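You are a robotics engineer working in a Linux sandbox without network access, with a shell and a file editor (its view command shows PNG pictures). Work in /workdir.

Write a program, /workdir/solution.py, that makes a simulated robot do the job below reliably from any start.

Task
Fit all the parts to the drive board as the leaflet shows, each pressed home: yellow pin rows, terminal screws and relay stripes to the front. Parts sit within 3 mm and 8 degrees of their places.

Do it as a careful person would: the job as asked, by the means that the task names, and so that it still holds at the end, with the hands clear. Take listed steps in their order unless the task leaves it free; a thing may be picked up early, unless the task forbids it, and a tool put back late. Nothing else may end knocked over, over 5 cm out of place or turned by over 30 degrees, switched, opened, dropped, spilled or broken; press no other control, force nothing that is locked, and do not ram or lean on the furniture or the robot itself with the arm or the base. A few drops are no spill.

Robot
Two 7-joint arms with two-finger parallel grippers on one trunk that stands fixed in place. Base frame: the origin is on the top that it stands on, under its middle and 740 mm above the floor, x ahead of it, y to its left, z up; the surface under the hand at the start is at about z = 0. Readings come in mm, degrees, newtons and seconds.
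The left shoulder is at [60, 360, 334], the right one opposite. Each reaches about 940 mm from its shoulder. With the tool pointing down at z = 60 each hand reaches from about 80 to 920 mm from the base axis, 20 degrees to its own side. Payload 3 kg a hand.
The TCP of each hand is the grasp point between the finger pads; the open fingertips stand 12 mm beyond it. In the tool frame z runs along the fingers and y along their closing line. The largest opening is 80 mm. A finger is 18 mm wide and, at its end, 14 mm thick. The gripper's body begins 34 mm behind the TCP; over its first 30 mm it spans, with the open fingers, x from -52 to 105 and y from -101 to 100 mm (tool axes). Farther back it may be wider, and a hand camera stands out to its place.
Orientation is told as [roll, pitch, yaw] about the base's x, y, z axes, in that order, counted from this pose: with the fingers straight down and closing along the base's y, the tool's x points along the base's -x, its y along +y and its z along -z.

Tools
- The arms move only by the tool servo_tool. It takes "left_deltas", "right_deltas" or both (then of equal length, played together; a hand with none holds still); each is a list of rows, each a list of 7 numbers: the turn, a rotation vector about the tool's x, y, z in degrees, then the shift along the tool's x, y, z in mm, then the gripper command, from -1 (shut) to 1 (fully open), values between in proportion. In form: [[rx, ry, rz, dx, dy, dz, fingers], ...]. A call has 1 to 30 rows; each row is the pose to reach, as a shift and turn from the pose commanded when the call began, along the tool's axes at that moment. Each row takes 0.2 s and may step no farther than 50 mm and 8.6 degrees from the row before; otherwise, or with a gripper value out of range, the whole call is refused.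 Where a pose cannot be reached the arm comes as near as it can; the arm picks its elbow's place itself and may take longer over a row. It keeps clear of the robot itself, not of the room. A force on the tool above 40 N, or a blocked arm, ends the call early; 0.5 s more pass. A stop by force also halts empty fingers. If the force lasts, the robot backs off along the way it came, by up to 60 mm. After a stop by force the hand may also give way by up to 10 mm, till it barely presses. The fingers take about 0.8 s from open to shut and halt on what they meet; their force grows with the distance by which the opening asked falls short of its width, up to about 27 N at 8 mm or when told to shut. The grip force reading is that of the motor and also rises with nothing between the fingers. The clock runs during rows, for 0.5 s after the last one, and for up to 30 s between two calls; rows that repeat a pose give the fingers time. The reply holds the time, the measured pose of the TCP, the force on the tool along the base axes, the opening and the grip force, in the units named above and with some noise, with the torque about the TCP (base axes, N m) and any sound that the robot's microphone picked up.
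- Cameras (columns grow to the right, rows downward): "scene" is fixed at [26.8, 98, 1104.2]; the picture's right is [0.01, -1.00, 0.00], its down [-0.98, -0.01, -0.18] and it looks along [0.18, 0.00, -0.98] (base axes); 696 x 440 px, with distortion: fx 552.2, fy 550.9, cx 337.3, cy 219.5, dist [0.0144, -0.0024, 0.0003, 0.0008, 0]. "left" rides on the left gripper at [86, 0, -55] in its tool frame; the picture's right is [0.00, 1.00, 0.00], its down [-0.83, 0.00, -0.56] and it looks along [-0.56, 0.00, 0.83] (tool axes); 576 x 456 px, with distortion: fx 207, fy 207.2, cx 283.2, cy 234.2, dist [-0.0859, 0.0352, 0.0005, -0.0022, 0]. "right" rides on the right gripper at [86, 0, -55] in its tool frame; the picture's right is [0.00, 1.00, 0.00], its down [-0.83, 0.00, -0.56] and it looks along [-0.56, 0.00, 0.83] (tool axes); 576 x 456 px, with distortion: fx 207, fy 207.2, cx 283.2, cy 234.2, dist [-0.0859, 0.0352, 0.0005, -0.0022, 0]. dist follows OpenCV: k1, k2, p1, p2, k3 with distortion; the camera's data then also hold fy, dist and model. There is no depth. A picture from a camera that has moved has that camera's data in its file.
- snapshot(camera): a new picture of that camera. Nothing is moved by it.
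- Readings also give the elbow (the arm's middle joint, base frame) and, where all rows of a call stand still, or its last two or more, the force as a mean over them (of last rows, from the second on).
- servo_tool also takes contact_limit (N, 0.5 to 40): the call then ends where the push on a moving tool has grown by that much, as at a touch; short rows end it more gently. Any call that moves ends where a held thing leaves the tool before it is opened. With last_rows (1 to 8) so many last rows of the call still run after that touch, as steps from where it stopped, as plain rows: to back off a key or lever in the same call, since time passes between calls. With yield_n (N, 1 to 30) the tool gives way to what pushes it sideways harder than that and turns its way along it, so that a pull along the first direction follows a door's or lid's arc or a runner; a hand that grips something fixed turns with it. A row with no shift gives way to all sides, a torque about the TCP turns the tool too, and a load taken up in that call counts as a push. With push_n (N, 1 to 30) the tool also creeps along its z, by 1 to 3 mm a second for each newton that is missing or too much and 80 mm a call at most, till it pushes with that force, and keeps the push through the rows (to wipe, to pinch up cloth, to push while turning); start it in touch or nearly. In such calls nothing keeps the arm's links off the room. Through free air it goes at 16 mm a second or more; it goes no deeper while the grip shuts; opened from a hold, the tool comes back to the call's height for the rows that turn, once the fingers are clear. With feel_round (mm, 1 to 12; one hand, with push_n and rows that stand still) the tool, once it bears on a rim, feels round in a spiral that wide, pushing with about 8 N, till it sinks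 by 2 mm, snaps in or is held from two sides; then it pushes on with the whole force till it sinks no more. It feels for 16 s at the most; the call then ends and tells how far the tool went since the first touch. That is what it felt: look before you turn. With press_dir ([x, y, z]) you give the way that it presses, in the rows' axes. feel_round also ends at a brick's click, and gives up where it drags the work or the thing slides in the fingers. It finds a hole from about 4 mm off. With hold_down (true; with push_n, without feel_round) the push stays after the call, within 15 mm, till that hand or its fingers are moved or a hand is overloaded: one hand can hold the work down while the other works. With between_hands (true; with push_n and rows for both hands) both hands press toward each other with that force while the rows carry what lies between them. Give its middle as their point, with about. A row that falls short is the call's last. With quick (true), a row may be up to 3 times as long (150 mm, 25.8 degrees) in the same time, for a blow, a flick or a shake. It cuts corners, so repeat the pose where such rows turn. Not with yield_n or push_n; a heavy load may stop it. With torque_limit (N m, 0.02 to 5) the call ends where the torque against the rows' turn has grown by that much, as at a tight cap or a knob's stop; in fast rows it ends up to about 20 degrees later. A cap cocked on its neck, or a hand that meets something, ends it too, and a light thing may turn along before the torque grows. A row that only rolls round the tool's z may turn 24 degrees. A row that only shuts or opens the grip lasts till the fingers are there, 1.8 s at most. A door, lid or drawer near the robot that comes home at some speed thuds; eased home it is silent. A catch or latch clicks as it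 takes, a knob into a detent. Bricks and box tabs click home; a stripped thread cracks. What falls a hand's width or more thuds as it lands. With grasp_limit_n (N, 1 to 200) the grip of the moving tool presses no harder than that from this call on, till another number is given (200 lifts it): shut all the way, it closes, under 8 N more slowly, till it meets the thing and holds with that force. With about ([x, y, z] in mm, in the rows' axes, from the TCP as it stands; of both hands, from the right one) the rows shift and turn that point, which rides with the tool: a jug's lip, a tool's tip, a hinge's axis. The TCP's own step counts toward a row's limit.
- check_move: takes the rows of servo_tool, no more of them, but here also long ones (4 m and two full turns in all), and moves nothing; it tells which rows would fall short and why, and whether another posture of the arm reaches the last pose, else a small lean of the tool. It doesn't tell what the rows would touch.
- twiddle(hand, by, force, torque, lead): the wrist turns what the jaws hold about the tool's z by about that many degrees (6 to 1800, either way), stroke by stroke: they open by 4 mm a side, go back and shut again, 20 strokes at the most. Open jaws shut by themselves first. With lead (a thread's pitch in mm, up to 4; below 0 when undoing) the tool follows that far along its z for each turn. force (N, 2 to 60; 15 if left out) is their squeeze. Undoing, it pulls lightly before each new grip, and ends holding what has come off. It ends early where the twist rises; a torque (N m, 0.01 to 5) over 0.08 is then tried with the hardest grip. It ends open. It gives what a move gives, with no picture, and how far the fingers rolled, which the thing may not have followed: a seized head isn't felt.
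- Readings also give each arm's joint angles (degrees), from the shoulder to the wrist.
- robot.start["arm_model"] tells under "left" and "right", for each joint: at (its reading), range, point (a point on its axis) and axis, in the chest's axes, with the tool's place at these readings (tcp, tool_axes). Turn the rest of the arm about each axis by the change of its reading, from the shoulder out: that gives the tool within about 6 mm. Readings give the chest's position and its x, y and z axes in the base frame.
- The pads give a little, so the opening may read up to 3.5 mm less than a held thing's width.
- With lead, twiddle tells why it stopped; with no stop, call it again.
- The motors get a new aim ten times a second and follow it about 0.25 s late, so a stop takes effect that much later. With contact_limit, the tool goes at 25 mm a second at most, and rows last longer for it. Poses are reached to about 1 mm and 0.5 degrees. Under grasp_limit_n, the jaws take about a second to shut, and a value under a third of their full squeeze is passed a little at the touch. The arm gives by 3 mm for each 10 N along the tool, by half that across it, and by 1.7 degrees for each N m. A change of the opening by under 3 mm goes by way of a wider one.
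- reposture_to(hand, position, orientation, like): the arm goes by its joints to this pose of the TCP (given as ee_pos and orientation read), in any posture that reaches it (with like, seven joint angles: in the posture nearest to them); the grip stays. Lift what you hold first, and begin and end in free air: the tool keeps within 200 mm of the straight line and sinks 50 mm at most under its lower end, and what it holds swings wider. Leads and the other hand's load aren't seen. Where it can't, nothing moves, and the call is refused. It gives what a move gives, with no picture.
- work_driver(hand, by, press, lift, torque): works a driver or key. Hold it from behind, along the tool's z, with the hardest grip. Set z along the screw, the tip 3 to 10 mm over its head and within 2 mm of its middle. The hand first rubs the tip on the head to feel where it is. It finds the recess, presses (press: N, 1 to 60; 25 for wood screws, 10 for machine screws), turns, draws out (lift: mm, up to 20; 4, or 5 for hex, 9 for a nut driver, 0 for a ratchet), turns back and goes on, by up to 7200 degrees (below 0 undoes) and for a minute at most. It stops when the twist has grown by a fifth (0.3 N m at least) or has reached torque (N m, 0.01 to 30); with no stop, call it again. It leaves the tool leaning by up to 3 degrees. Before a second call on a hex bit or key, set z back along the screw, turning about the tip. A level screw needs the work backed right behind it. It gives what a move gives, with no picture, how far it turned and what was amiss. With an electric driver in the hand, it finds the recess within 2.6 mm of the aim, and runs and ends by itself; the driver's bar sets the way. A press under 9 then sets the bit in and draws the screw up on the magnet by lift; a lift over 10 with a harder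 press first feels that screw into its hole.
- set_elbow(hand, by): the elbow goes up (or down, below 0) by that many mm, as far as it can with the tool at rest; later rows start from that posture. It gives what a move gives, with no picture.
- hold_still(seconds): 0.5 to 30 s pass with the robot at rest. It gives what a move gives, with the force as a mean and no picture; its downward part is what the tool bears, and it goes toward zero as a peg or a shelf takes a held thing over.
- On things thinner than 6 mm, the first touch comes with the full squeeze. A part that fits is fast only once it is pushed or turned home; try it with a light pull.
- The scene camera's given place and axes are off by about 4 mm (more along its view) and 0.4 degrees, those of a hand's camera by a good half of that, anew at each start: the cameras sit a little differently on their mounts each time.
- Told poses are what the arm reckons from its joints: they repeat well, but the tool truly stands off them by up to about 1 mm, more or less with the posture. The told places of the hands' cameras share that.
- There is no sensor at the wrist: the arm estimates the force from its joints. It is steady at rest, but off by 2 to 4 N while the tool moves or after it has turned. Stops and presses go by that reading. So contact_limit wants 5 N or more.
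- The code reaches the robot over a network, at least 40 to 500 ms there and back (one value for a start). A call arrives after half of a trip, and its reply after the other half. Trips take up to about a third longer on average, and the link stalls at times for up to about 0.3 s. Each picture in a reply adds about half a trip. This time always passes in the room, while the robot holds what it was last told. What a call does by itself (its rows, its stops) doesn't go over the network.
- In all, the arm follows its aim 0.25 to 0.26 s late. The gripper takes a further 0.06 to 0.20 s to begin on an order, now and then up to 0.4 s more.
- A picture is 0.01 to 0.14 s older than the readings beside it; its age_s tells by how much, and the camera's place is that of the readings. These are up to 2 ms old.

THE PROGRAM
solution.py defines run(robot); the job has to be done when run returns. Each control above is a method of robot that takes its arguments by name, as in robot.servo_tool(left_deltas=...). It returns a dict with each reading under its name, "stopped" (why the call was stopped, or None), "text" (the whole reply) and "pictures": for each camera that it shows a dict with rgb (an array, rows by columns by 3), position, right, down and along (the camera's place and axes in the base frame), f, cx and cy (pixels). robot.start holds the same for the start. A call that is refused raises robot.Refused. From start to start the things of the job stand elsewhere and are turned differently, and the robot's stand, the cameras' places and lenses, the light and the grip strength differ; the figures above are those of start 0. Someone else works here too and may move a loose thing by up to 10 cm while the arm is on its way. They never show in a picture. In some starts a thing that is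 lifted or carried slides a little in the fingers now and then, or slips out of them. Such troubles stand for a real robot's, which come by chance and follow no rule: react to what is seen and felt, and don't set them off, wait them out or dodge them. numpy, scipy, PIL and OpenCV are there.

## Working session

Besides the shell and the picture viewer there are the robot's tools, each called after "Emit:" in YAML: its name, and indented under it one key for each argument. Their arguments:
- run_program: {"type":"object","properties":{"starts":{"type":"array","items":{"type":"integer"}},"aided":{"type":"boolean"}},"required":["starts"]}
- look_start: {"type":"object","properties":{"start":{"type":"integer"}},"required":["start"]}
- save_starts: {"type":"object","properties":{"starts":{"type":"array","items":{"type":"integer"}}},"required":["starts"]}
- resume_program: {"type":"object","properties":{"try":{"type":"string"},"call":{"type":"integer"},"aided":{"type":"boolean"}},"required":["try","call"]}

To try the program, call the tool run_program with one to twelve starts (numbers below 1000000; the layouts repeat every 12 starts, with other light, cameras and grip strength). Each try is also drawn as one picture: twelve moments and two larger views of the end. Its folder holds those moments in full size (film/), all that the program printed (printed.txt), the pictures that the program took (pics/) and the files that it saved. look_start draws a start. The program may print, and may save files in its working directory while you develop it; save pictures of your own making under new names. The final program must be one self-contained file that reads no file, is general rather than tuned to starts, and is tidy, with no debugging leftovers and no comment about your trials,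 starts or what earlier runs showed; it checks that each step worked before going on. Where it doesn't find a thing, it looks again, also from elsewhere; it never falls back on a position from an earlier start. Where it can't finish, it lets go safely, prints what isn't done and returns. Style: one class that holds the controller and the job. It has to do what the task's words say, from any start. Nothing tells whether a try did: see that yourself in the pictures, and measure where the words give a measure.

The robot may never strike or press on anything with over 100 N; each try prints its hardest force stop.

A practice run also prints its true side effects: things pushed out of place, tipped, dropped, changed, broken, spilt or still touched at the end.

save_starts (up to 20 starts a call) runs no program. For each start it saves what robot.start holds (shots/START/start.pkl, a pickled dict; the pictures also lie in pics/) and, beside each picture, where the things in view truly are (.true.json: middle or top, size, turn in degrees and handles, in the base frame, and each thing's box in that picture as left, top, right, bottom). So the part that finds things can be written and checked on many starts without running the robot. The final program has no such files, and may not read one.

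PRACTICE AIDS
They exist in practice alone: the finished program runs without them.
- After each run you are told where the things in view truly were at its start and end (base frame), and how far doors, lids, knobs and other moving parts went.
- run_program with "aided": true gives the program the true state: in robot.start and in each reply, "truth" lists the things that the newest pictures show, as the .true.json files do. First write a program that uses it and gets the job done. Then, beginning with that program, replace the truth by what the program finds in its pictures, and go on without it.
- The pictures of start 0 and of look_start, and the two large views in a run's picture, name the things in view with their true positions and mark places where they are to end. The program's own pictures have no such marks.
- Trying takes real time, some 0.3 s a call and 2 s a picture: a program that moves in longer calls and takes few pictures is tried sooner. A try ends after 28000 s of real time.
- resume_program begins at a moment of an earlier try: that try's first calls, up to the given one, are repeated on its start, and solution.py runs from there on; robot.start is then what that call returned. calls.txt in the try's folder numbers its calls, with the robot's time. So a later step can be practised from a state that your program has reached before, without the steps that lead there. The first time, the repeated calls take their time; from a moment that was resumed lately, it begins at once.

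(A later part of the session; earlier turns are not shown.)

```bash
cd /workdir && cat src/h_motion.py src/j_plan.py
```

```text
# ---------------------------------------------------------------- the controller and the job

PARKED = np.array([0., -15., 0., 85., 0., 110., 0.])
JOINT_REACH = np.radians([800., 800., 550., 550., 280., 280., 130.])  # how far a degree of each joint moves the hand
FREE_AIR = 52.  # the gap that the hand keeps when the arm goes by its joints
BODY_GAP = 38.  # the gap that the robot keeps to itself
GIVE = .15  # how far the arm gives across the tool for each newton; along the tool it is twice that
SURE = 3.  # the merit of a find that is beyond doubt
SEARCH = ((0, 0), (1.5, 0), (-1.5, 0), (0, 1.2), (0, -1.2), (3, 0), (-3, 0))  # along the pads, and across them


class Setback(Exception):
    """A step that could not be done as planned."""


TROUBLES = (Setback, ValueError, IndexError, cv2.error)  # the errors come of pictures that show too little to work with


class Assembler:
    """Finds the parts and fits them, with one arm at work at a time while the other is parked."""

    def __init__(self, robot):
        self.robot, self.reading = robot, robot.start
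        self.random = np.random.default_rng(0)
        self.arms = [Record(name=hand, frame=np.eye(4), mount=np.eye(4), calibrated=False, offsets=[],
                            opening=self.reading[hand + '_grip_width'], held=None, goal=np.eye(4), mishaps=[],
                            lens=lens_of(robot.start['pictures'][hand])) for hand in HANDS]
        for self.arm in self.arms:
            self.arm.aim, self.arm.rest = self.tool(), self.joints()
        self.fixed = joined(FIXED_PARTS, boxes_of([(-45, 45, -30, 30, -50, 10)],
                                                  camera_pose(robot.start['pictures']['scene'])))
        self.walls = self.clutter = self.supports = NO_BOXES
        self.board, self.last_sound = None, ''
        self.things, self.lost_at, self.mistakes = [], {}, {name: [] for name in LOOKS}

    # ------------------------------------------------------------ readings and clearances

    def tool(self):
        """The measured pose of the working hand."""
        pose = shift(np.array(self.reading[self.arm.name + '_ee_pos']))
        angles = self.reading[self.arm.name + '_orientation']
        pose[:3, :3] = Rotation.from_euler('xyz', angles, degrees=True).as_matrix()
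        return self.arm.frame @ pose @ DOWN

    def joints(self):
        return np.array(self.reading[self.arm.name + '_joint angles'], float)

    def width(self):
        return self.reading[self.arm.name + '_grip_width']

    def listen(self):
        """Notes the latest sound. A pop tells that a part has left its socket, so all have to be looked at again."""
        sound = self.reading.get('heard') or ''
        self.last_sound = sound or self.last_sound
        for thing in self.things:
            thing.examined = thing.examined and 'pop' not in sound

    def obstacles(self, *but):
        """All that stands in the room, but for some things."""
        return joined(self.fixed, self.walls, self.clutter, self.supports,
                      *[thing.boxes for thing in self.things if not any(thing is other for other in but)])

    def riding(self):
        """The working hand with what it holds, in the tool's frame."""
        held = self.arm.held
        hand = hand_boxes(round(max(self.arm.opening, self.width())))
        return joined(hand, placed(held.pose, held.model.boxes)) if held else hand

    def slack(self, arm, joints):
        """For N postures, the room that an arm's links have beyond their margins."""
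        other = self.arms[arm is self.arms[0]]
        other_tool, other_centres = (a[0] for a in arm_shape(other.name, other.rest))
        tools, centres = arm_shape(arm.name, joints)
        links = centres[:, SPHERE_LINK >= 1], SPHERE_RADIUS[SPHERE_LINK >= 1]
        body = joined(placed(other_tool, HAND_BODY), ARM_FEET)
        to_body = np.min([sphere_gaps(*links, body).min((1, 2)), tool_gap(tools, HAND_BODY, body, 60) + 12,
                          spheres_gap(*links, other_centres, SPHERE_RADIUS), own_gap(tools, centres),
                          hand_to_spheres(tools, HAND_BODY, other_centres, SPHERE_RADIUS)], 0)
        room = within_reach(joined(self.fixed, self.walls, self.clutter, self.supports), links[0], 100)
        return np.minimum(to_body - BODY_GAP, sphere_gaps(*links, room).min((1, 2), initial=38) - 14)

    def leeway(self, arm, joints):
        """For N postures, the least room that an arm's links (in mm) and joints (in degrees) have to spare."""
        return np.minimum(self.slack(arm, joints), joint_room(joints).min(1) - 1) if len(joints) else np.zeros(0)

    def ease(self, arm, joints, poses):
        """For N postures, how easily the arm follows the tool through some poses, and the postures it ends in.

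        The ease is below zero where it can't follow.
        """
        track, keeps_up = followed(arm.name, joints, between(poses, 20., 7.))
        ease = self.leeway(arm, track.reshape(-1, 7)).reshape(len(joints), -1).min(1)
        return np.where(keeps_up, ease, -99), track[:, -1]

    def postures_at(self, arm, pose):
        """The postures in which an arm can hold a pose and the effort of each, the easiest first."""
        joints = postures(arm.name, pose)
        joints = joints[::len(joints) // 60 + 1]
        ease = self.leeway(arm, joints)
        joints, ease = joints[ease > 0], ease[ease > 0]
        effort = strain(joints, ease) + .25 * np.linalg.norm(joints - self.reading[arm.name + '_joint angles'], axis=1)
        return joints[np.argsort(effort)], np.sort(effort)

    def effort(self, arm, pose):
        return self.postures_at(arm, pose)[1].min(initial=np.inf)

    def postures_for(self, arm, poses):
        """The postures from which an arm can pass through some poses and the strain of each, the easiest first."""
        ends = self.postures_at(arm, poses[-1])[0]
        ends = np.concatenate([ends[:3], ends[3:30:min(len(ends) // 12 + 1, 3)]])
        if not len(ends):
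            return ends, np.zeros(0)
        ease, joints = self.ease(arm, ends, [poses[-1], *poses[::-1]])
        joints, strains = joints[ease > 0], strain(ends, ease)[ease > 0]
        return joints[np.argsort(strains)], np.sort(strains)

    def winding_way(self, arm, pose, joints):
        """A way in small steps from a pose to free air that an arm can follow from one of some postures, or None."""
        riding, obstacles, ways = self.riding(), self.obstacles(), np.tile(pose, (len(joints), 1, 1, 1))
        least_gap = min(tool_gap(pose[None], riding, obstacles)[0] - .5, 8)
        least_ease = min(self.leeway(arm, joints).max(initial=-99) - 1, 0)
        while len(ways) and ways.shape[1] < 28:
            picks = self.random.integers(len(ways), size=150)
            steps = self.random.uniform(-1, 1, (len(picks), 6)) * (3.5, 3.5, 3.5, 10, 10, 10)
            tools = ways[picks, -1] @ [nudge(step) for step in steps]
            track, keeps_up = followed(arm.name, joints[picks], tools[None])
            gaps, ease = tool_gap(tools, riding, obstacles, FREE_AIR + 1), self.leeway(arm, track[:, 0])
            order = np.argsort(-gaps - 2 * np.minimum(ease, 8))
            kept = order[(keeps_up & (ease > least_ease) & (gaps > least_gap))[order]][:20]
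            ways, joints = np.concatenate([ways[picks], tools[:, None]], 1)[kept], track[kept, 0]
            if len(kept) and gaps[kept[0]] > FREE_AIR:
                return list(ways[0])
        return None

    def ways_out(self, arm, pose, joints, winding=3):
        """Ways from a pose to where the hand is well clear of everything: short straight ones, then some that wind."""
        riding, obstacles = self.riding(), self.obstacles()
        if tool_gap(pose[None], riding, obstacles, FREE_AIR + 1)[0] > FREE_AIR:
            yield [pose]
            return
        leans = [Z + turn(Z, angle)[:3, 0] * lean for lean in (.5, 1.2, 3) for angle in range(0, 360, 30)]
        tools = np.array([[shift(way * length) @ pose for length in np.r_[0:150:10, 150:420:25]]
                          for way in unit(np.array([Z, Z - pose[:3, 2], *leans]))])
        gaps = tool_gap(tools.reshape(-1, 4, 4), riding, obstacles, FREE_AIR + 1).reshape(len(tools), -1)
        gaps[np.minimum.accumulate(gaps, 1) < np.minimum(gaps[:, :1] - .5, 5)] = -np.inf
        ends = (gaps > FREE_AIR).argmax(1)
        order = np.argsort(ends + 2 * (np.arange(len(ends)) > 0))
        yield from ([pose, tools[index, ends[index]]] for index in order[ends[order] > 0][:10])
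        yield from filter(None, (self.winding_way(arm, pose, joints) for _ in range(winding)))

    # ------------------------------------------------------------ moving

    def slide(self, *goals, step=30., rest=0, **options):
        """Moves the tool along straight lines. With a contact limit, it tells whether the tool met something."""
        arm = self.arm
        poses = list(between([arm.aim, *(goals or [arm.aim])], step, 6.))
        poses += poses[-1:] * rest
        for first in range(0, len(poses), 28):
            moves = inverse(arm.aim) @ poses[first:first + 28]
            rows = np.array([[*rotation_vector(move), *move[:3, 3], min(arm.opening / 40 - 1, 1)] for move in moves])
            try:
                self.reading = self.robot.servo_tool(**{arm.name + '_deltas': rows.tolist()}, **options)
            except self.robot.Refused as refusal:
                raise Setback(f'the {arm.name} arm did not move: {refusal}') from None
            stopped = self.reading['stopped'] or next((key for key in self.reading if 'out of reach' in key), None)
            arm.aim = self.tool() if stopped else arm.aim @ moves[-1]
            self.listen()
            if stopped:
                if 'contact_limit' not in options:
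                    raise Setback(f'the {arm.name} arm stopped: {stopped}')
                return True
        return False

    def is_clear(self, way):
        """Whether the hand keeps a gap along a way, which may be narrow only toward a narrow end."""
        tools = np.array([way[0], *between(way, 6., 3.)])
        gaps = tool_gap(tools, self.riding(), self.obstacles(), 12)
        steps = np.arange(len(gaps))
        return (gaps >= np.minimum(np.minimum(gaps[0] + steps, gaps[-1] + steps[::-1]) - 2, 10)).all()

    def ways_to(self, goal, detours):
        """Clear ways of the tool to a pose: straight, over the top, and by some detours, the short ones first."""
        aim, ways = self.arm.aim, []
        for number, lift in enumerate([0, 25, 60, *self.random.uniform(0, 70, detours)]):
            a, b = (shift(0, 0, max(aim[2, 3], goal[2, 3]) + lift - end[2, 3]) @ end for end in (aim, goal))
            bend = about(a[:3, 3], turn(Z, self.random.uniform(-175, 175))) @ a
            bend[:2, 3] = (a + b)[:2, 3] / 2 + self.random.normal(size=2) * 50
            ways.append([aim, a, b, goal] if number < 3 else [aim, a, bend, b, goal])
        ways[3:] = sorted(ways[3:], key=lambda way: np.sum([difference(*step) for step in zip(way, way[1:])]))
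        return filter(self.is_clear, [[aim, goal], *ways])

    def go(self, *poses):
        """Brings the tool to the first of some poses, in a posture from which it can follow the others.

        A part is carried low and slowly, and swung by the joints only where nothing else will do.
        """
        arm, way, present, to_beat = self.arm, None, np.inf, 0
        arm.goal = goal = poses[0]
        for option in itertools.islice(self.ways_to(goal, 100 if arm.held else 0), 30 if arm.held else 1):
            ease, end = self.ease(arm, self.joints()[None], [*option, *poses[1:]])
            if ease[0] > to_beat:
                way, present, to_beat = option, 0 if arm.held else strain(end, ease)[0], ease[0] + 3
            if to_beat > 11:
                break
        way = (present > 45 and self.go_round(poses, easier_than=present - 35)) or (present < np.inf and way)
        if not way:
            raise Setback(f'the {arm.name} arm finds no way there')
        if way[1:]:
            self.slide(*way[1:], step=16 if arm.held else 30)
        for _ in range(2):
            if max(difference(arm.aim, self.tool())) < 2:
                return
            arm.aim = self.tool()
            if max(difference(arm.aim, goal)) < 10:
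                self.slide(goal)
            else:
                break
        raise Setback(f'the {arm.name} arm fell short')

    def go_round(self, poses, easier_than):
        """Brings the arm by its joints to free air near the first of some poses, if that suits them better.

        Returns the rest of the way, or None.
        """
        ways = self.ways_out(self.arm, poses[0], self.postures_for(self.arm, poses)[0])
        for way in itertools.islice(ways, 4 if easier_than < np.inf else None):
            joints, strains = self.postures_for(self.arm, [*way[::-1], *poses[1:]])
            if any(self.swing(posture) for posture in joints[strains < easier_than][:2]):
                return way[::-1]
        return None

    def swing(self, posture):
        """Brings the arm to a posture through free air; tells whether there was a way."""
        arm, joints = self.arm, self.joints()[None]
        least_ease = min(self.leeway(arm, joints)[0], 0) - 3
        exits = ((way, *self.ease(arm, joints, [arm.aim, *way])) for way in self.ways_out(arm, arm.aim, joints))
        for way, _, (last,) in itertools.islice((way_out for way_out in exits if way_out[1][0] >= least_ease), 2):
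            route = self.route(last, posture)
            if route:
                break
        else:
            return False
        if way[1:]:
            self.slide(*way[1:])
        for start, node in zip([last, *route], route):
            steps = np.linspace(start, node, int(np.abs((node - start)[:6]).max() // 50) + 2)
            for step in zip(steps, steps[1:]):
                self.reposture(*step)
        return True

    def reposture(self, start, goal, splits=2):
        """Moves the arm by its joints; a move that is refused is tried again in two halves."""
        arm = self.arm
        pose = arm_shape(arm.name, goal)[0][0] @ DOWN
        angles = Rotation.from_matrix(pose[:3, :3]).as_euler('xyz', degrees=True)
        try:
            self.reading = self.robot.reposture_to(hand=arm.name, position=pose[:3, 3].tolist(),
                                                   orientation=angles.tolist(), like=goal.tolist())
        except self.robot.Refused as refusal:
            if not splits:
                raise Setback(f'the {arm.name} arm did not move: {refusal}') from None
            self.reposture(start, (start + goal) / 2, splits - 1)
            return self.reposture((start + goal) / 2, goal, splits - 1)
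        arm.aim = self.tool() if self.reading['stopped'] else arm.frame @ pose @ DOWN
        self.listen()
        if self.reading['stopped']:
            raise Setback(f"the {arm.name} arm stopped: {self.reading['stopped']}")

    def route(self, start, goal):
        """Postures that lead from one to another in straight moves of the joints; none if no way is found."""
        riding, obstacles, ends = self.riding(), self.obstacles(), np.array([start, goal])

        def room(joints, gap):
            tools = arm_shape(self.arm.name, joints)[0]
            return np.min([self.slack(self.arm, joints) - 8, tool_gap(tools, riding, obstacles, gap + 1) - gap,
                           -100 * tools[:, 2, 2] - 35, joints[:, 1] + 40], 0)

        def free(a, b):
            way = np.linspace(a, b, int(np.linalg.norm((b - a) * JOINT_REACH) / 15) + 2)
            away = np.linalg.norm((way[:, None] - ends) * JOINT_REACH, axis=-1)
            allowed = np.minimum(0, (tight + away / 25).min(1))
            return all((room(way[::every], 40) >= allowed[::every]).all() for every in (8, 1))

        tight = np.minimum(room(ends, 40), 0) - 1
        if free(start, goal):
            return [goal]
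        trees = [[[start]], [[goal]]]
        for attempt in range(300):
            mine, other = trees[attempt % 2], trees[1 - attempt % 2]
            aim = self.random.dirichlet((1, 1, 1)) @ [start, goal, PARKED]
            aim = np.clip(aim + self.random.normal(size=7) * min(50, 5 + attempt / 3), JOINT_LOW + 8, JOINT_HIGH - 8)
            branch = min(mine, key=lambda way: np.linalg.norm((way[-1] - aim) * JOINT_REACH))
            nodes = branch[-1] + np.outer((1, .5, .2), aim - branch[-1])
            node = next((node for node in nodes[room(nodes, FREE_AIR) > 0] if free(branch[-1], node)), None)
            if node is None:
                continue
            mine.append(branch + [node])
            twin = min(other, key=lambda way: np.linalg.norm((way[-1] - node) * JOINT_REACH))
            if free(node, twin[-1]):
                way, short, at = (mine[-1] + twin[::-1])[::-1 if attempt % 2 else 1], [], 0
                while at < len(way) - 1:
                    at = next(k for k in range(len(way) - 1, at, -1) if k == at + 1 or free(way[at], way[k]))
                    short.append(way[at])
                return short
        return []

    def park(self):
        if np.abs(self.joints() - PARKED).max() > 15 and not self.swing(PARKED):
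            raise Setback(f'the {self.arm.name} arm finds no way to its parking place')
        self.arm.rest = self.joints()

    def use(self, arm):
        if arm is not self.arm:
            self.park()
            self.arm = arm

    # ------------------------------------------------------------ planning

    def strain_of(self, arm, poses):
        """The least strain with which an arm can come from free air and pass through some poses.

        It is raised where the arm has had a setback.
        """
        joints, strains = self.postures_for(arm, poses)
        least = strains.min(initial=np.inf)
        if 100 < least < np.inf:
            ways = self.ways_out(arm, poses[0], joints, winding=1)
            if not any(len(self.postures_for(arm, [*way[::-1], *poses[1:]])[1]) for way in ways):
                return np.inf
        return least + 150 * sum(np.less(difference(poses[0], pose), (15, 4)).all() for pose in arm.mishaps)

    def arm_cost(self, site, arm, index):
        """What a grasp at a site costs an arm. A way that neither arm can manage is struck off there."""
        way = site.grasps.way[index]
        if (arm.name, way) not in site.strains:
            site.strains[arm.name, way] = self.strain_of(arm, approach(site, index))
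            if all(site.strains.get((hand, way)) == np.inf for hand in HANDS):
                site.costs[site.grasps.way == way] = np.inf
        return max(site.strains[arm.name, way] - 35, 0) / 35

    def transfer(self, start, goals, limit):
        """The best arm and grasp to take a part from a site to one of some others; None if it costs over the limit."""
        grasps, best = start.grasps, None
        for goal in goals:
            base = grasps.weakness + np.float32(np.dot(difference(start.pose, goal.pose), (1 / 150, 1 / 400)))
            left = np.flatnonzero(base + start.costs + goal.costs < limit)
            sites = (goal, start) if goal.in_socket else (start, goal)
            while len(left):
                costs = base[left] + start.costs[left] + goal.costs[left]
                left = left[np.argsort(costs)][:(costs < limit).sum()]
                if not len(left):
                    break
                unchecked = [site for site in sites if not site.openings[left[0]]]
                if unchecked:
                    check_room(unchecked[0], left[unchecked[0].openings[left] == 0][:250])
                    continue
                for arm in self.arms_for(start.pose[:3, 3]):
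                    cost = costs.min() + .3 * (arm is not self.arm)
                    for site in sites:
                        cost += self.arm_cost(site, arm, left[0]) if cost < limit else 0
                    if cost < limit:
                        best, limit = Record(arm=arm, start=start, goal=goal, index=left[0], cost=cost), cost - .2
                left = left[grasps.way[left] != grasps.way[left[0]]]
        return best

    def bare_spots(self, thing, near, count):
        """So many roomy spots on the table and on each pad, not far from a point."""
        others = [other.boxes for other in self.things if other is not thing]
        spots, obstacles = [], joined(taller(self.obstacles(thing), PAD_HEIGHT + 1), *others)
        for level in self.bare:
            room = sphere_gaps(level * (1, 1, 0) + 15 * Z, 0, obstacles).min(-1)
            worth = np.where(room > 40, np.minimum(room, 120) - .15 * np.linalg.norm(level - near, axis=1), -np.inf)
            for _ in range(count):
                if worth.max(initial=-np.inf) > -np.inf:
                    spots.append(level[worth.argmax()])
                    apart = 70 / np.sqrt(count) if spots[-1][2] else 80
                    worth[np.linalg.norm(level - spots[-1], axis=1) < apart] = -np.inf
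        return spots

    def stops(self, thing, near, count):
        """So many places for each way to set a part down: its pose when it is let go and when it has come to rest."""
        model, spots, stops = thing.model, self.bare_spots(thing, near, count // 9), []
        as_it_lies = thing.pose[2, :3], max(model.rests, key=lambda up: up @ thing.pose[2, :3])
        for landing in landings_of(model.name) + [as_it_lies] * bool(np.dot(*as_it_lies) < .99):
            poses = [leaning(landing[1], Z) @ leaning(up, landing[1]) @ shift(-model.middle) for up in landing]
            poses = [shift(0, 0, -carry(pose, model.corners)[..., 2].min()) @ pose for pose in poses]
            yaws = self.random.uniform(0, 360) + 137.5 * np.arange(count)  # the golden angle spreads them evenly
            stops += [shift(spots[k * len(spots) // count]) @ turn(Z, yaw) @ poses for k, yaw in enumerate(yaws) if spots]
        return stops

    def plan(self, thing, socket, places=27, counts=(1, 2, 3), skews=(0,)):
        """The next move of a part: into its socket, or else to a stop on its way there. None if there is none."""
        model, obstacles, home = thing.model, self.obstacles(thing), self.home(socket)
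        homes = [site_of(model, home @ twin, obstacles, in_socket=True) for twin in model.twins]
        stops, toll = self.stops(thing, home[:3, 3], places), 2 + min(thing.moves, 4)
        site = functools.lru_cache(200)(lambda stop, at_rest: site_of(model, stops[stop][at_rest], obstacles))

        def least_cost(pose):
            return toll + (1.5 if pose[2, 2] > .7 else 6 if pose[2, 2] > -.7 else 15)

        def best_move(start, count, turned, limit):
            """The first move of a good way with up to so many stops; at the first one it is turned, or not."""
            best = None if start.skew else self.transfer(start, homes, min(limit, 16))
            for stop, (_, pose) in enumerate(stops if count else ()):
                limit = min(limit, .85 * best.cost) if best else limit
                suits = {True: pose[2, 2] > start.pose[2, 2] + .4, False: pose[2, :3] @ start.pose[2, :3] > .75}
                if suits.get(turned, any(suits.values())) and limit > least_cost(pose) + 1:
                    move = self.transfer(start, [site(stop, 0)], min(limit - least_cost(pose), 20))
                    if move and move.cost + onward(stop, count - 1) < limit:
                        best, move.cost = move, move.cost + onward(stop, count - 1)
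            return best

        @functools.cache
        def onward(stop, count):
            move = best_move(site(stop, 1), count, True, 50)
            return toll + difference(*stops[stop])[1] / 20 + (move.cost if move else np.inf)

        starts = [site_of(model, thing.pose, obstacles, skew=skew) for skew in skews]
        starts = [start for start in starts if self.transfer(start, [start], 40)]
        moves = (best_move(start, count, False if start.skew else None, 60) for count in counts for start in starts)
        return next(filter(None, moves), None)

    def hold_cost(self, model, pose, obstacles, limit):
        """What it costs to take a part up and set it down again at a pose, up to a limit."""
        site = site_of(model, pose, obstacles)
        move = self.transfer(site, [site], limit)
        return move.cost if move else limit

    def pushes_for(self, thing, length, limit):
        """Shifts of a length along the ground after which taking a part up costs less than a limit, the best first."""
        obstacles, found = self.obstacles(thing), []
        for angle in range(0, 360, 15):
            push = length * turn(Z, angle)[:3, 0]
            track = np.array([shift(share * push) @ thing.pose for share in np.linspace(0, 1, length // 5)])
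            fall = fall_along(thing.model, track, obstacles)
            cost = self.hold_cost(thing.model, track[-1], obstacles, limit) if fall < 8 else limit
            found += [(cost + fall / 4, push)] if cost < limit else []
        return sorted(found, key=lambda option: option[0])

    def plan_drag(self, thing, limit):
        """A stroke of the shut fingertips that draws and turns a part to where it can be taken up, or None."""
        obstacles, best = self.obstacles(thing), None
        strokes = (Record(arm=arm, way=way) for way in itertools.islice(drags_for(thing, obstacles, self.random), 200)
                   for arm in self.arms_for(thing.middle) if self.strain_of(arm, way) < 150)
        for stroke in itertools.islice(strokes, 80):
            cost = self.hold_cost(thing.model, stroke.way[2] @ inverse(stroke.way[1]) @ thing.pose, obstacles, limit)
            if cost < limit:
                best, limit = stroke, .9 * cost
        return best

    def follow(self, arm, joints, tools):
        """Brings N postures each to a pose of its own, and tells how easily they hold that and some further ones."""
        track, keeps_up = followed(arm.name, joints, tools)
        return track[:, 0], self.leeway(arm, track.reshape(-1, 7)).reshape(len(joints), -1).min(1) - 10 * ~keeps_up

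    def plan_shove(self, thing, limit):
        """A stroke of one fingertip that pushes a part to where it can be taken up. None if there is none."""
        angles, obstacles = self.random.uniform((-180, -55, -30), (180, 50, 30), (2000, 3)), self.obstacles(thing)
        tools = tools_at(thing.middle + 12 * Z, angles) @ [shift(0, y, 0) for y in self.random.uniform(-46, 46, 2000)]
        starts = ((arm, np.r_[row, joints]) for row, tool in zip(angles, tools)
                  for arm in self.arms for joints in self.postures_at(arm, tool)[0][:1])
        starts, strokes = list(itertools.islice(starts, 200)), []

        def strokes_by(arm, onward, push):
            rows, follow = [row for other, row in starts if other is arm], functools.partial(self.follow, arm)
            for cost, tool, opening in strokes_for(thing, push, obstacles, rows, follow, self.random) if rows else ():
                way = [shift(0, 0, HOVER) @ tool, tool, shift(push) @ tool, shift(push + HOVER * Z) @ tool]
                yield Record(arm=arm, way=way, opening=opening, push=push, cost=onward + cost + self.strain_of(arm, way) / 25)

        for length in (40, 70, 120):
            for (onward, push), arm in itertools.product((self.pushes_for(thing, length, limit) * 5)[:10], self.arms):
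                strokes += [stroke for stroke in strokes_by(arm, onward, push) if stroke.cost < np.inf]
                if len(strokes) > 40:
                    break
            if any(stroke.cost < 30 + length / 8 for stroke in strokes):
                break
        return min(strokes, key=lambda stroke: stroke.cost, default=None)

    def home(self, socket):
        return self.board @ shift(socket.x, socket.y, socket.height - socket.depth)
```

```bash
cd /workdir && cat src/k_handle.py
```

```text
    # ------------------------------------------------------------ handling

    def force(self):
        return np.array(self.reading[self.arm.name + '_force'], float)

    def lower(self, goal):
        """Brings the tool gently to a pose, or till it just touches something; tells how far short it is."""
        back = unit(self.arm.aim[:3, 3] - goal[:3, 3])
        self.slide(*[shift(back * left) @ goal for left in (8, 5.5, 3.5, 2, 1, 0)], step=5, rest=1, contact_limit=9)
        given = (self.tool() - self.arm.aim)[:3, 3] @ back
        if given > .2:
            self.slide(shift(back * (given + .3)) @ self.arm.aim)
        return (self.tool() - goal)[:3, 3] @ back

    def snapped(self):
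        return self.last_sound.endswith('snap')

    def push(self, depth):
        """Pushes down by small steps till a part snaps home, the tool has sunk by a depth, or it is stuck.

        A part that has snapped is pressed right down. Then the tool eases off; tells how low it came.
        """
        idle, load, heights = self.force(), np.zeros(3), 2 * [self.tool()[2, 3]]
        give = GIVE * (1 + self.arm.aim[2, 2] ** 2)
        while not self.snapped() and heights[0] - heights[-1] < depth and len(heights) < 25:
            step = shift(*GIVE * load[:2] / 2, -give * np.clip(13 - load[2], 5, 10))
            stopped = self.slide(step @ self.arm.aim, step=.8, rest=2, contact_limit=20)
            load = self.force() - idle
            heights.append(self.tool()[2, 3])
            if stopped or load[2] > (18 if heights[-3] - heights[-1] < .8 else 26):
                break
        if self.snapped():
            self.slide(shift(0, 0, -give * max(19 - load[2], 4)) @ self.arm.aim, step=.3, rest=2, contact_limit=20)
            load = self.force() - idle
        lowest = self.tool()
        self.slide(shift(0, 0, give * max(load[2] - 1, 0)) @ self.arm.aim, step=2)
        return lowest

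    def grip(self, opening):
        self.arm.opening = float(opening)
        self.slide()

    def seen_again(self, view, model, pose, doubt, axes=np.eye(4)):
        """The fit of a part that one view shows near a pose, close to the fingers."""
        middle, fingers = carry(pose, model.middle), placed(self.tool(), finger_boxes(round(self.width() + .5)))
        view = Record(**{**vars(view), 'clear': np.ones_like(view.clear)})
        patches = [patch_of(view, middle, model.radius + 8, joined(self.ground(middle), fingers))]
        return judged(model, aligned(model, pose, patches, COARSE + FINE, doubt, axes), patches)

    def shove(self, thing, stroke):
        hover, start, end, _ = stroke.way
        self.use(stroke.arm)
        self.arm.opening = float(stroke.opening)
        self.go(*stroke.way)
        if self.lower(start) < 2.5:
            self.slide(end, step=4, contact_limit=12)
            self.slide(shift(-2 * unit(stroke.push)) @ self.arm.aim)
        gone = (self.tool() - start)[:3, 3] @ unit(stroke.push)
        self.slide(shift(0, 0, HOVER) @ self.arm.aim, step=8)
        if gone < 3:
            raise Setback(f'the finger did not get to the {thing.model.name}')
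        self.note(thing, shift((gone - 3) * unit(stroke.push)) @ thing.pose)

    def drag(self, thing, stroke):
        _, start, end, _ = stroke.way
        self.use(stroke.arm)
        self.arm.opening = 0.
        self.go(*stroke.way)
        if self.lower(start) < 2.5:
            self.slide(shift(0, 0, -2.5) @ self.arm.aim, step=.5)  # the arm's give makes this a light push
            self.slide(end @ inverse(start) @ self.arm.aim, step=4, contact_limit=12)
            self.note(thing, self.tool() @ inverse(start) @ thing.pose)
        self.slide(shift(0, 0, HOVER) @ self.arm.aim, step=8)
        if thing.examined:
            raise Setback(f'the fingers did not get to the {thing.model.name}')

    def way_off_board(self, thing):
        """The shift that draws a part clear of the board's edge, if it hangs on it or lies under it."""
        corners = carry(inverse(self.board) @ thing.pose, thing.model.corners).reshape(-1, 3)
        middle = carry(inverse(self.board), thing.middle)[:2]
        axis = (np.abs(middle) - BOARD_HALF).argmax()
        overlap = (BOARD_HALF - np.abs(corners[corners[:, 2] < -3, :2])).min(1).max(initial=-np.inf)
        return self.board[:3, axis] * np.sign(middle[axis]) * (overlap + 11 if overlap > -1 else 0)

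    def pick(self, thing, move):
        model, grasps = thing.model, move.start.grasps
        hover, tool = approach(move.start, move.index)
        self.use(move.arm)
        self.arm.opening = float(move.start.openings[move.index])
        self.go(hover, tool)
        fit = self.seen_again(self.snapshot(), model, thing.pose, (.01, .01, 5, 2, 2, .01))
        if difference(fit.pose, thing.pose)[0] > 3 or fit.edges + max(fit.colour, 0) < .5:
            raise Setback(f'the {model.name} has moved')
        if self.lower(shift(0, 0, -1. * (grasps.weakness[move.index] > WEAK)) @ tool) < 2.5:
            with contextlib.suppress(Setback):  # after a jolt as well, the opening tells whether the part is held
                self.grip(0)
            if -3.5 < self.width() - grasps.width[move.index] < 1.5 and self.width() > 1.5:
                off = inverse(tool) @ self.tool()
                pose = inverse(tool @ nudge(np.r_[rotation_vector(off), off[:3, 3]] * (0, 1, 0, 1, 0, 1))) @ move.start.pose
                self.arm.held = Record(thing=thing, model=model, move=move, pose=pose, as_taken=pose)
                thing.boxes, self.last_sound = NO_BOXES, ''
                aside = self.way_off_board(thing)
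                if aside.any():
                    hover = shift(aside) @ hover
                    self.slide(shift(aside) @ self.arm.aim, step=1)
            else:
                self.grip(move.start.openings[move.index])
        self.slide(hover, step=6)
        if not self.arm.held:
            raise Setback(f'the fingers missed the {model.name}')
        self.check_hold(self.snapshot(), least=3)

    def check_hold(self, view, least=0):
        """Sees how the held part sits in the fingers, and notes that if it has slid by some least length.

        If it isn't where it was, it is looked for lower down.
        """
        held, tool = self.arm.held, self.tool()
        if self.width() < 1.5:
            raise Setback(f'the {held.model.name} has left the fingers')
        axes = tool @ leaning(Z, unit((carry(held.as_taken, held.model.middle) - CAMERA[:3, 3]) * (1, 0, 1)))

        def fit_from(pose, weight=1.):
            fit = self.seen_again(view, held.model, pose, (.3, .4, .3, 3, .3, .1), axes)
            fit.moved = difference(fit.pose, pose)[0]
            fit.score *= weight / (1 + (fit.moved / 4) ** 2)
            return fit

        fits = [fit_from(tool @ held.pose, 1.25)]
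        if fits[0].moved > 1.8 or fits[0].edges < .3:
            fits += [fit_from(shift(0, 0, -slid) @ tool @ held.as_taken) for slid in np.arange(0, held.model.radius, 3)]
        fit = max(fits, key=lambda fit: fit.score)
        if difference(fit.pose, tool @ held.pose)[0] >= least:
            held.pose = inverse(tool) @ fit.pose

    def board_offset(self, view):
        """How far the board's print is off its place in a view."""
        normal, pull = np.eye(3) / 4, np.zeros(3)
        for spot, ray in find_labels(view, self.board, 3):
            ray = unit(view.pose[:3, :3] @ ray)
            across = np.eye(3) - np.outer(ray, ray)
            miss = across @ (view.pose[:3, 3] - carry(self.board, spot))
            normal, pull = normal + across / (1 + miss @ miss), pull + miss / (1 + miss @ miss)
        return np.linalg.solve(normal, pull)

    def let_go(self, site):
        held, self.arm.held = self.arm.held, None
        self.note(held.thing, site.pose if self.snapped() else self.tool() @ held.pose)
        self.grip(site.openings[held.move.index])
        held.thing.snapped = self.snapped()
        hover, tool = approach(site, held.move.index)
        self.slide(hover @ inverse(tool) @ self.arm.aim, step=8)

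    def over(self, site):
        """The tool's poses over a site and at it, raised as far as the held part has slid down."""
        held = self.arm.held
        poses = np.array(approach(site, held.move.index))
        return shift(0, 0, site.corners[:, 2].min() - carry(poses[1] @ held.pose, held.model.corners)[..., 2].min()) @ poses

    def set_down(self, site):
        self.go(*self.over(site))
        self.check_hold(self.snapshot())
        self.lower(shift(0, 0, .1) @ self.over(site)[1])
        if self.width() < 1.5:
            raise Setback(f'the {self.arm.held.model.name} has left the fingers')
        self.let_go(site)

    def insert(self, site, socket):
        """Feels the held part into its socket."""
        held = self.arm.held
        self.go(*self.over(site))
        view = self.snapshot()
        self.check_hold(view)
        home = shift(self.board_offset(view)) @ site.pose
        across = unit(self.arm.aim[:3, 1] * (1, 1, 0))
        for offset in SEARCH:
            over = shift(offset[0] * np.cross(across, Z) + offset[1] * across + (socket.depth + 1.5) * Z)
            over = over @ home @ inverse(held.pose)
            self.slide(shift(0, 0, 2) @ over, step=6, contact_limit=12)
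            self.arm.aim = self.tool()
            self.slide(over, rest=3)
            lowest = self.push(socket.depth + 4)
            if not self.snapped():
                self.check_hold(self.snapshot())
            if self.snapped() or (lowest @ held.pose - home)[2, 3] < socket.depth - 2.2:
                return self.let_go(site)
            self.slide(shift(0, 0, 4) @ self.arm.aim, step=2)
        raise Setback(f'the {held.model.name} does not go into its socket')

    def press(self, thing, socket):
        """Presses a part home with the shut fingertips, and feels how high it stands."""
        model, home = thing.model, self.home(socket)
        top = model.high[(np.maximum(model.low, -model.high)[:, :2] < 6).all(1), 2].max()
        tools = np.array([home @ shift(0, 0, top + FINGER_END) @ turn(Z, yaw) @ DOWN for yaw in range(0, 360, 30)])
        gaps = tool_gap(tools, hand_boxes(0), self.obstacles(thing), 3)
        choices = [(self.strain_of(arm, [shift(0, 0, HOVER) @ tool, tool]) + 60 * (arm is not self.arm) - 40 * gap, arm, tool)
                   for arm in self.arms for tool, gap in zip(tools, gaps)]
        _, arm, tool = min(choices, key=lambda choice: choice[0])
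        self.use(arm)
        arm.opening, self.last_sound = 0., ''
        self.go(shift(0, 0, HOVER) @ tool, tool)
        self.lower(shift(0, 0, max((thing.pose - home)[2, 3], 0) + 2) @ tool)
        proud = (self.push(socket.depth + 5) - tool)[2, 3]
        thing.snapped = self.snapped() or proud < (1.2 if thing.snapped else .5)
        self.note(thing, home if thing.snapped else thing.pose)
        self.slide(shift(0, 0, HOVER) @ tool, step=10)
        if not thing.snapped:
            raise Setback(f'the {model.name} does not go home')

    # ------------------------------------------------------------ the job

    def sits_in(self, thing, socket, height=None):
        """Whether a part stands the right way round in a socket, no higher over its home than a height."""
        home = self.home(socket)
        x, y, z = carry(inverse(home), thing.middle) - thing.model.middle
        return (np.hypot(x, y) < (2.8 if thing.snapped else 1.3) and z < (height or socket.depth - 1)
                and turned_by(thing.model, thing.pose, home) < 10)

    def move_on(self, thing, socket):
        """Carries a part to its socket or to a stop on its way; one that offers no good hold is slid free first."""
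        move = self.plan(thing, socket) or self.plan(thing, socket, 270, counts=(1,)) or self.plan(thing, socket, 54)
        weak = move and not thing.moves and move.start.grasps.weakness[move.index] > WEAK
        if weak or not move or thing.setbacks > thing.moves + 1:
            limit = max(self.hold_cost(thing.model, thing.pose, self.obstacles(thing), 47) - 2, 9 if move else 0)
            for plan, carry_out in ((self.plan_drag, self.drag), (self.plan_shove, self.shove)):
                stroke = plan(thing, limit)
                if stroke:
                    return carry_out(thing, stroke)
        move = move or self.plan(thing, socket, skews=(15, -15, 30, -30, 45, -45))
        if not move:
            raise Setback(f'there is no way to take up the {thing.model.name}')
        self.pick(thing, move)
        return self.insert(move.goal, socket) if move.goal.in_socket else self.set_down(move.goal)

    def advance(self, thing, socket):
        """Takes a part one step toward its home in a socket; tells whether it is seen to be there."""
        if not thing.examined:
            self.examine(thing)
        if thing.snapped and self.sits_in(thing, socket, 2):
            return True
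        for other in self.things:
            if not other.examined and np.linalg.norm(other.middle - thing.middle) < 35 + other.model.radius:
                with contextlib.suppress(*TROUBLES):
                    self.examine(other)
        if self.sits_in(thing, socket) and thing.presses < 2:
            thing.presses += 1
            self.press(thing, socket)
        else:
            self.move_on(thing, socket)
            thing.moves, thing.presses = thing.moves + 1, 0
        return False

    def recover(self):
        """After a setback, notes that the held part is gone, or puts it back, or at worst down where the hand is."""
        arm = self.arm
        arm.mishaps.append(arm.goal)
        for attempt in range(4):
            with contextlib.suppress(*TROUBLES):
                if arm.held:
                    self.slide(rest=3)
                    if self.width() < 1.5:
                        self.forget(arm.held.thing, arm.aim[:3, 3])
                        arm.held = None
                    elif attempt < 3:
                        self.set_down(arm.held.move.start)
                    else:
                        self.slide(shift(0, 0, -arm.aim[2, 3]) @ arm.aim, step=4, contact_limit=9)
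                        self.let_go(arm.held.move.start)

    def fill(self, socket):
        """Fits a part to a socket; tells whether that worked."""
        for _ in range(10):
            thing = None
            try:
                thing = min(self.loose(socket), key=lambda thing: 100 * (thing.setbacks - thing.moves)
                            + np.linalg.norm(thing.middle - self.home(socket)[:3, 3]) - 1e4 * self.sits_in(thing, socket))
                if self.advance(thing, socket):
                    self.note(thing, self.home(socket), examined=True)
                    return True
            except TROUBLES as setback:
                print(f'Setback with a {socket.name}: {setback}.')
                if not thing:
                    break
                thing.setbacks, thing.examined = thing.setbacks + 1, False
                self.recover()
                if thing.setbacks % 3 == 0 and not self.sits_in(thing, socket):
                    self.doubt(thing)
        return False

    def insist(self, step):
        """Tries a step up to three times; tells whether it worked."""
        for _ in range(3):
            try:
                step()
                return True
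            except TROUBLES as setback:
                print(f'Setback: {setback}.')
        return False

    def work(self):
        """Fills the sockets in the leaflet's order, goes over them again for any that are empty, and clears the hands."""
        empty = SOCKETS
        if self.insist(self.survey):
            for tries in (3, 1, 1):
                empty = [socket for socket in SOCKETS if not any(self.fill(socket) for _ in range(tries))]
        self.insist(self.park)
        for socket in empty:
            print(f'Not done: a {socket.name} is not fitted.')
```

```bash
cd /workdir && cat src/i_look.py
```

```text
    # ------------------------------------------------------------ looking

    def snapshot(self):
        """A view from the working hand's camera."""
        arm = self.arm
        picture = self.robot.snapshot(camera=arm.name)['pictures'][arm.name]
        told = camera_pose(picture)
        arm.offsets.append((told - inverse(arm.frame) @ self.tool() @ CAMERA)[:3, 3])
        told = shift(-np.mean(arm.offsets, 0)) @ told
        view = Record(hand=arm.name, rgb=np.ascontiguousarray(picture['rgb']), lens=arm.lens, told=told,
                      pose=arm.frame @ told @ arm.mount, clear=clear_of_hand(arm.lens, round(self.width())))
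        spheres = [arm_shape(hand, self.reading[hand + '_joint angles'])[1][0] for hand in HANDS]
        return masked(view, FIXED_PARTS, spheres)

    def viewpoints(self, point, distance, earlier, field, lowest, subject):
        """Free poses of the tool whose camera shows a point, each with its worth."""
        random, count = self.random, 1200
        tools = tools_at(point, random.uniform((-180, -38, -25), (180, 25, 25), (count, 3)))
        tools[:200] = self.arm.aim
        rays = unit(np.c_[random.uniform(-field, field, (count, 2)) * (1, .5) - (0, .3), np.ones(count)])
        sides = -np.einsum('nij,nj->ni', (tools @ CAMERA)[:, :3, :3], rays)
        distances = distance * (1 + .7 * random.random(count) ** 3)
        tools[:, :3, 3] += point + sides * distances[:, None] - (tools @ CAMERA)[:, :3, 3]
        gaps = tool_gap(tools, hand_boxes(0), self.obstacles(), 40)
        usable = (sides[:, 2] > np.sin(np.radians(lowest))) & (gaps > 14)
        tools, sides, distances, gaps = tools[usable], sides[usable], distances[usable], gaps[usable]
        spots = point + np.array([(7, 0, 1), (-7, 0, 1), (0, 7, 1), (0, -7, 1), (0, 0, 4)])[:, None]
        shown = (ray_reach(spots, sides + 0 * spots, self.obstacles(subject)) > distances).mean(0)
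        seen_from = np.array([-Z] + [unit(view.pose[:3, 3] - point) for view in earlier])
        novelty = np.minimum(np.degrees(np.arccos(np.clip(sides @ seen_from.T, -1, 1))).min(1), 65)
        worth = novelty + 100 * shown + gaps / 2 - 90 * np.log(distances)
        return list(zip(tools[shown > .3], worth[shown > .3]))

    def look_at(self, point, distance, earlier=(), field=.75, lowest=30, subject=None, arms=None):
        """A view of a point from a distance or somewhat more, from a side that earlier views haven't shown.

        The point is seen within a field about the picture's clear middle, from higher than the lowest angle.
        """
        viewpoints, choices = [], []
        for farther in np.geomspace(1, 1.6, 12):
            if len(viewpoints) < 25:
                viewpoints += self.viewpoints(point, distance * farther, earlier, field, lowest, subject)
        viewpoints.sort(key=lambda viewpoint: -viewpoint[1])
        for arm in arms or [self.arm]:
            costs = ((.4 * self.effort(arm, tool) + 12 * (arm is not self.arm) - worth, arm, tool)
                     for tool, worth in viewpoints)
            choices += itertools.islice((choice for choice in costs if choice[0] < np.inf), 40)
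        for _, arm, tool in sorted(choices, key=lambda choice: choice[0])[:8]:
            with contextlib.suppress(Setback):
                self.use(arm)
                arm.opening = 0.
                self.go(tool)
                return self.snapshot()
        raise Setback('no camera can get a view')

    def arms_for(self, point):
        """Both arms, first the one that reaches a point more easily."""
        def awkwardness(arm):
            reach = np.linalg.norm((point - carry(MIRROR[arm.name], SHOULDER))[:2])
            return max(3 * (260 - reach), reach - 700, 0) + 15 * (arm is not self.arm)
        return sorted(self.arms, key=awkwardness)

    def sweep(self, xs, ys, height):
        """Views from a height, over as many points of a grid as the cameras can get at."""
        views, points = [], [np.array([x, y, height - 100.]) for x in xs for y in ys]
        while points:
            nearest = np.argmin([np.linalg.norm(point - self.arm.aim[:3, 3])
                                 + 1e4 * (self.arms_for(point)[0] is not self.arm) for point in points])
            point = points.pop(nearest)
            for aim, distance, lowest in ((point, 100, 80), (point * (1, 1, 0) + 10 * Z, .9 * height, 40)):
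                with contextlib.suppress(Setback):
                    self.use(self.arms_for(point)[0])
                    views.append(self.look_at(aim, distance, field=.1, lowest=lowest))
                    break
        return views

    def calibrate(self):
        """Sets the working arm and its camera right by the board's print; the first arm sets the board right."""
        arm, views = self.arm, []
        for number, aim in enumerate(3 * [(-55, -35), (-50, 30), (0, 0), (50, 35), (55, -30)] * 2):
            with contextlib.suppress(Setback):
                views.append(self.look_at(carry(self.board, (*aim, 24)), 98, views, field=.3, lowest=48))
            if number % 10 == 9:
                told_aim = inverse(arm.frame) @ arm.aim
                for reach in (16, 4, 3):
                    arm.frame, arm.mount, agreed = calibration(views, self.board, reach)
                    if not any(other.calibrated for other in self.arms):
                        level = shift(*arm.frame[:2, 3], 0) @ turn(Z, rotation_vector(arm.frame)[2])
                        self.board, arm.frame = inverse(level) @ self.board, inverse(level) @ arm.frame
                    for view in views:
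                        view.pose = arm.frame @ view.told @ arm.mount
                arm.aim, arm.calibrated = arm.frame @ told_aim, agreed >= 50
                if arm.calibrated:
                    return
        raise Setback(f"the {arm.name} camera cannot read the board's print")

    def map_table(self, views):
        for view in views:
            arm = self.arms[HANDS.index(view.hand)]
            view.pose = arm.frame @ view.told @ arm.mount
        self.walls, self.pads = find_walls(views), find_pads(views)
        self.supports = joined(self.pads, placed(self.board, joined(BOARD_BOXES, SOCKET_BOXES)))
        walls = tuple(array[1:] for array in self.walls)
        self.clutter = find_clutter(views, joined(FIXED_PARTS, walls, self.supports))
        self.bare = find_bare(views, self.pads, joined(FIXED_PARTS, walls, self.supports, self.clutter))

    def overview(self):
        """Maps the room from high above."""
        views = []
        for self.arm in self.arms:
            views.append(self.snapshot())
        self.walls = find_walls(views)
        for self.arm in self.arms:
            self.arm.opening = 0.
            self.slide(shift(0, 0, max(TALLEST + 70 - self.arm.aim[2, 3], 0)) @ self.arm.aim, rest=3)
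            self.park()
            views.append(self.snapshot())
        self.walls = find_walls(views)
        far, left = (self.walls[0][k + 1, k, 3] - self.walls[1][k + 1, k] for k in (0, 1))
        self.clutter = boxes_of([(220, 1500, -1500, 1500, 0, TALLEST)])
        for height in (TALLEST + 130, TALLEST + 200):
            views += self.sweep((220, far - 130), np.linspace(-330, left - 170, 4), height)
            self.board = find_board(views)
            if self.board is not None:
                break
        else:
            raise Setback('the drive board is not to be seen')
        self.map_table(views)
        return views

    def survey(self):
        """Maps the room, sets the cameras right, and maps it again from nearer, with the parts."""
        views = self.overview()
        self.clutter = joined(self.clutter, boxes_of([(100, 1500, -1500, 1500, 0, PARTS_HEIGHT)]))
        for arm in self.arms_for(self.arm.aim[:3, 3]):
            self.use(arm)
            self.calibrate()
        near = self.sweep_table()
        self.map_table(views + near)
        self.take_stock(near)

    def sweep_table(self, offset=0):
        x, y = self.board[:2, 3] + offset
        return self.sweep(x + np.array([-210, -40, 120]), y + np.array([-400, -230, -60, 110, 270]), 230)

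    # ------------------------------------------------------------ keeping track of the parts

    def note(self, thing, pose, examined=False):
        """Notes where a thing is; till it is examined, it is given a wider berth."""
        poses, halves = placed(pose, thing.model.boxes)
        thing.pose, thing.middle, thing.examined = pose, carry(pose, thing.model.middle), examined
        thing.boxes = poses, halves + (0 if examined else 5)

    def forget(self, thing, point):
        self.things = [other for other in self.things if other is not thing]
        self.lost_at[thing.model.name] = point

    def doubt(self, thing):
        self.mistakes[thing.model.name].append(thing.middle)
        self.forget(thing, thing.middle)

    def ground(self, point):
        return within_reach(joined(self.walls, self.supports, FIXED_PARTS), point, 60)

    def take_stock(self, views):
        """Notes those of the missing parts that some views show. A doubtful find gives way to a better one."""
        hiding, sockets = joined(self.fixed, self.clutter), placed(self.board, SOCKET_BOXES)
        finds, tries = self.things, 10 if self.things else 3

        def taken(point, things):
            return any(np.linalg.norm((point - thing.middle)[:2]) < .8 * thing.model.radius for thing in things)

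        def wanting(name, things):
            return sum(socket.name == name for socket in SOCKETS) - sum(thing.model.name == name for thing in things)

        def best_finds(least_merit):
            things = []
            for find in sorted(finds, key=lambda find: -find.merit):
                larger = [other for other in finds if other.model.colours[0] == find.model.colours[0]
                          and other.model.area > find.model.area * max(find.merit / max(other.merit, .1), 1)]
                free = wanting(find.model.name, things) and not taken(find.middle, things + larger)
                things += [find] if find.merit == np.inf or (free and find.merit > least_merit) else []
            return things

        for name, (points, plainness) in sightings(views, self.board, hiding).items():
            plainness -= 1.5 * covered(points, sockets, 10) + covered(points, self.clutter, 0)
            plainness -= 3 * sum(np.linalg.norm((points - spot)[:, :2], axis=1) < 20 for spot in self.mistakes[name])
            enough = len(finds) + tries * wanting(name, best_finds(SURE))
            for index in np.argsort(-plainness)[:32]:
                point, sure = points[index], best_finds(SURE)
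                if len(finds) >= enough and (plainness[index] < 1 or not wanting(name, sure)):
                    break
                showing = nearest_views(views, point, joined(hiding, self.walls, self.supports))
                if showing and not taken(point, best_finds(1.5 * SURE)):
                    fit = glimpsed(model_of(name), showing, point, self.ground(point), self.random)
                    finds.append(Record(model=fit.model, merit=fit.merit + plainness[index] / 2,
                                        snapped=False, moves=0, presses=0, setbacks=0))
                    self.note(finds[-1], fit.pose)
        self.things = best_finds(1)

    def loose(self, socket):
        """The parts that are free for a socket. If none is known, it looks for one, near by and then all over."""
        name, others = socket.name, [other for other in SOCKETS if other.name == socket.name and other is not socket]
        for number in range(3):
            things = [thing for thing in self.things
                      if thing.model.name == name and not any(self.sits_in(thing, other) for other in others)]
            if name in self.lost_at:
                x, y, _ = self.lost_at.pop(name)
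                self.take_stock(self.sweep((x - 70, x + 50), (y - 70, y + 70), 190))
            elif things:
                return things
            elif number < 2:
                self.take_stock(self.sweep_table(self.random.uniform(-40, 40, 2)))
        self.mistakes[name].clear()
        raise Setback(f'no {name} is to be seen')

    def examine(self, thing):
        """Finds a thing's pose from close by."""
        views, middle = [], thing.middle
        for count in (3, 5):
            while len(views) < count:
                point = np.r_[middle[:2], max(middle[2], ground_under(middle, self.ground(middle)) + 4, 4)]
                views.append(self.look_at(point, 85, views, subject=thing, arms=self.arms))
            middle = glimpsed(thing.model, views[-4:], middle, self.ground(middle), self.random).middle
            fit = fitted(thing.model, views[-4:], middle, self.ground(middle), self.random, [thing.pose][:thing.moves])
            moved, middle = np.linalg.norm(fit.middle - middle), fit.middle
            quality = (fit.edges + fit.colour) * (1 if fit.edges > .6 else .4) / max(fit.amiss / 4 + .7, 1)
            quality /= 1.8 if 'fuse' in thing.model.name else 1  # so plain a shape fits much else fairly well
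            if quality < .3 or (quality > 1.2 and fit.rival < .87 and moved < 7):
                break
        if quality < 1:
            self.doubt(thing)
            raise Setback(f'the {thing.model.name} is not where it was seen')
        thing.merit = np.inf
        self.note(thing, fit.pose, examined=True)
```

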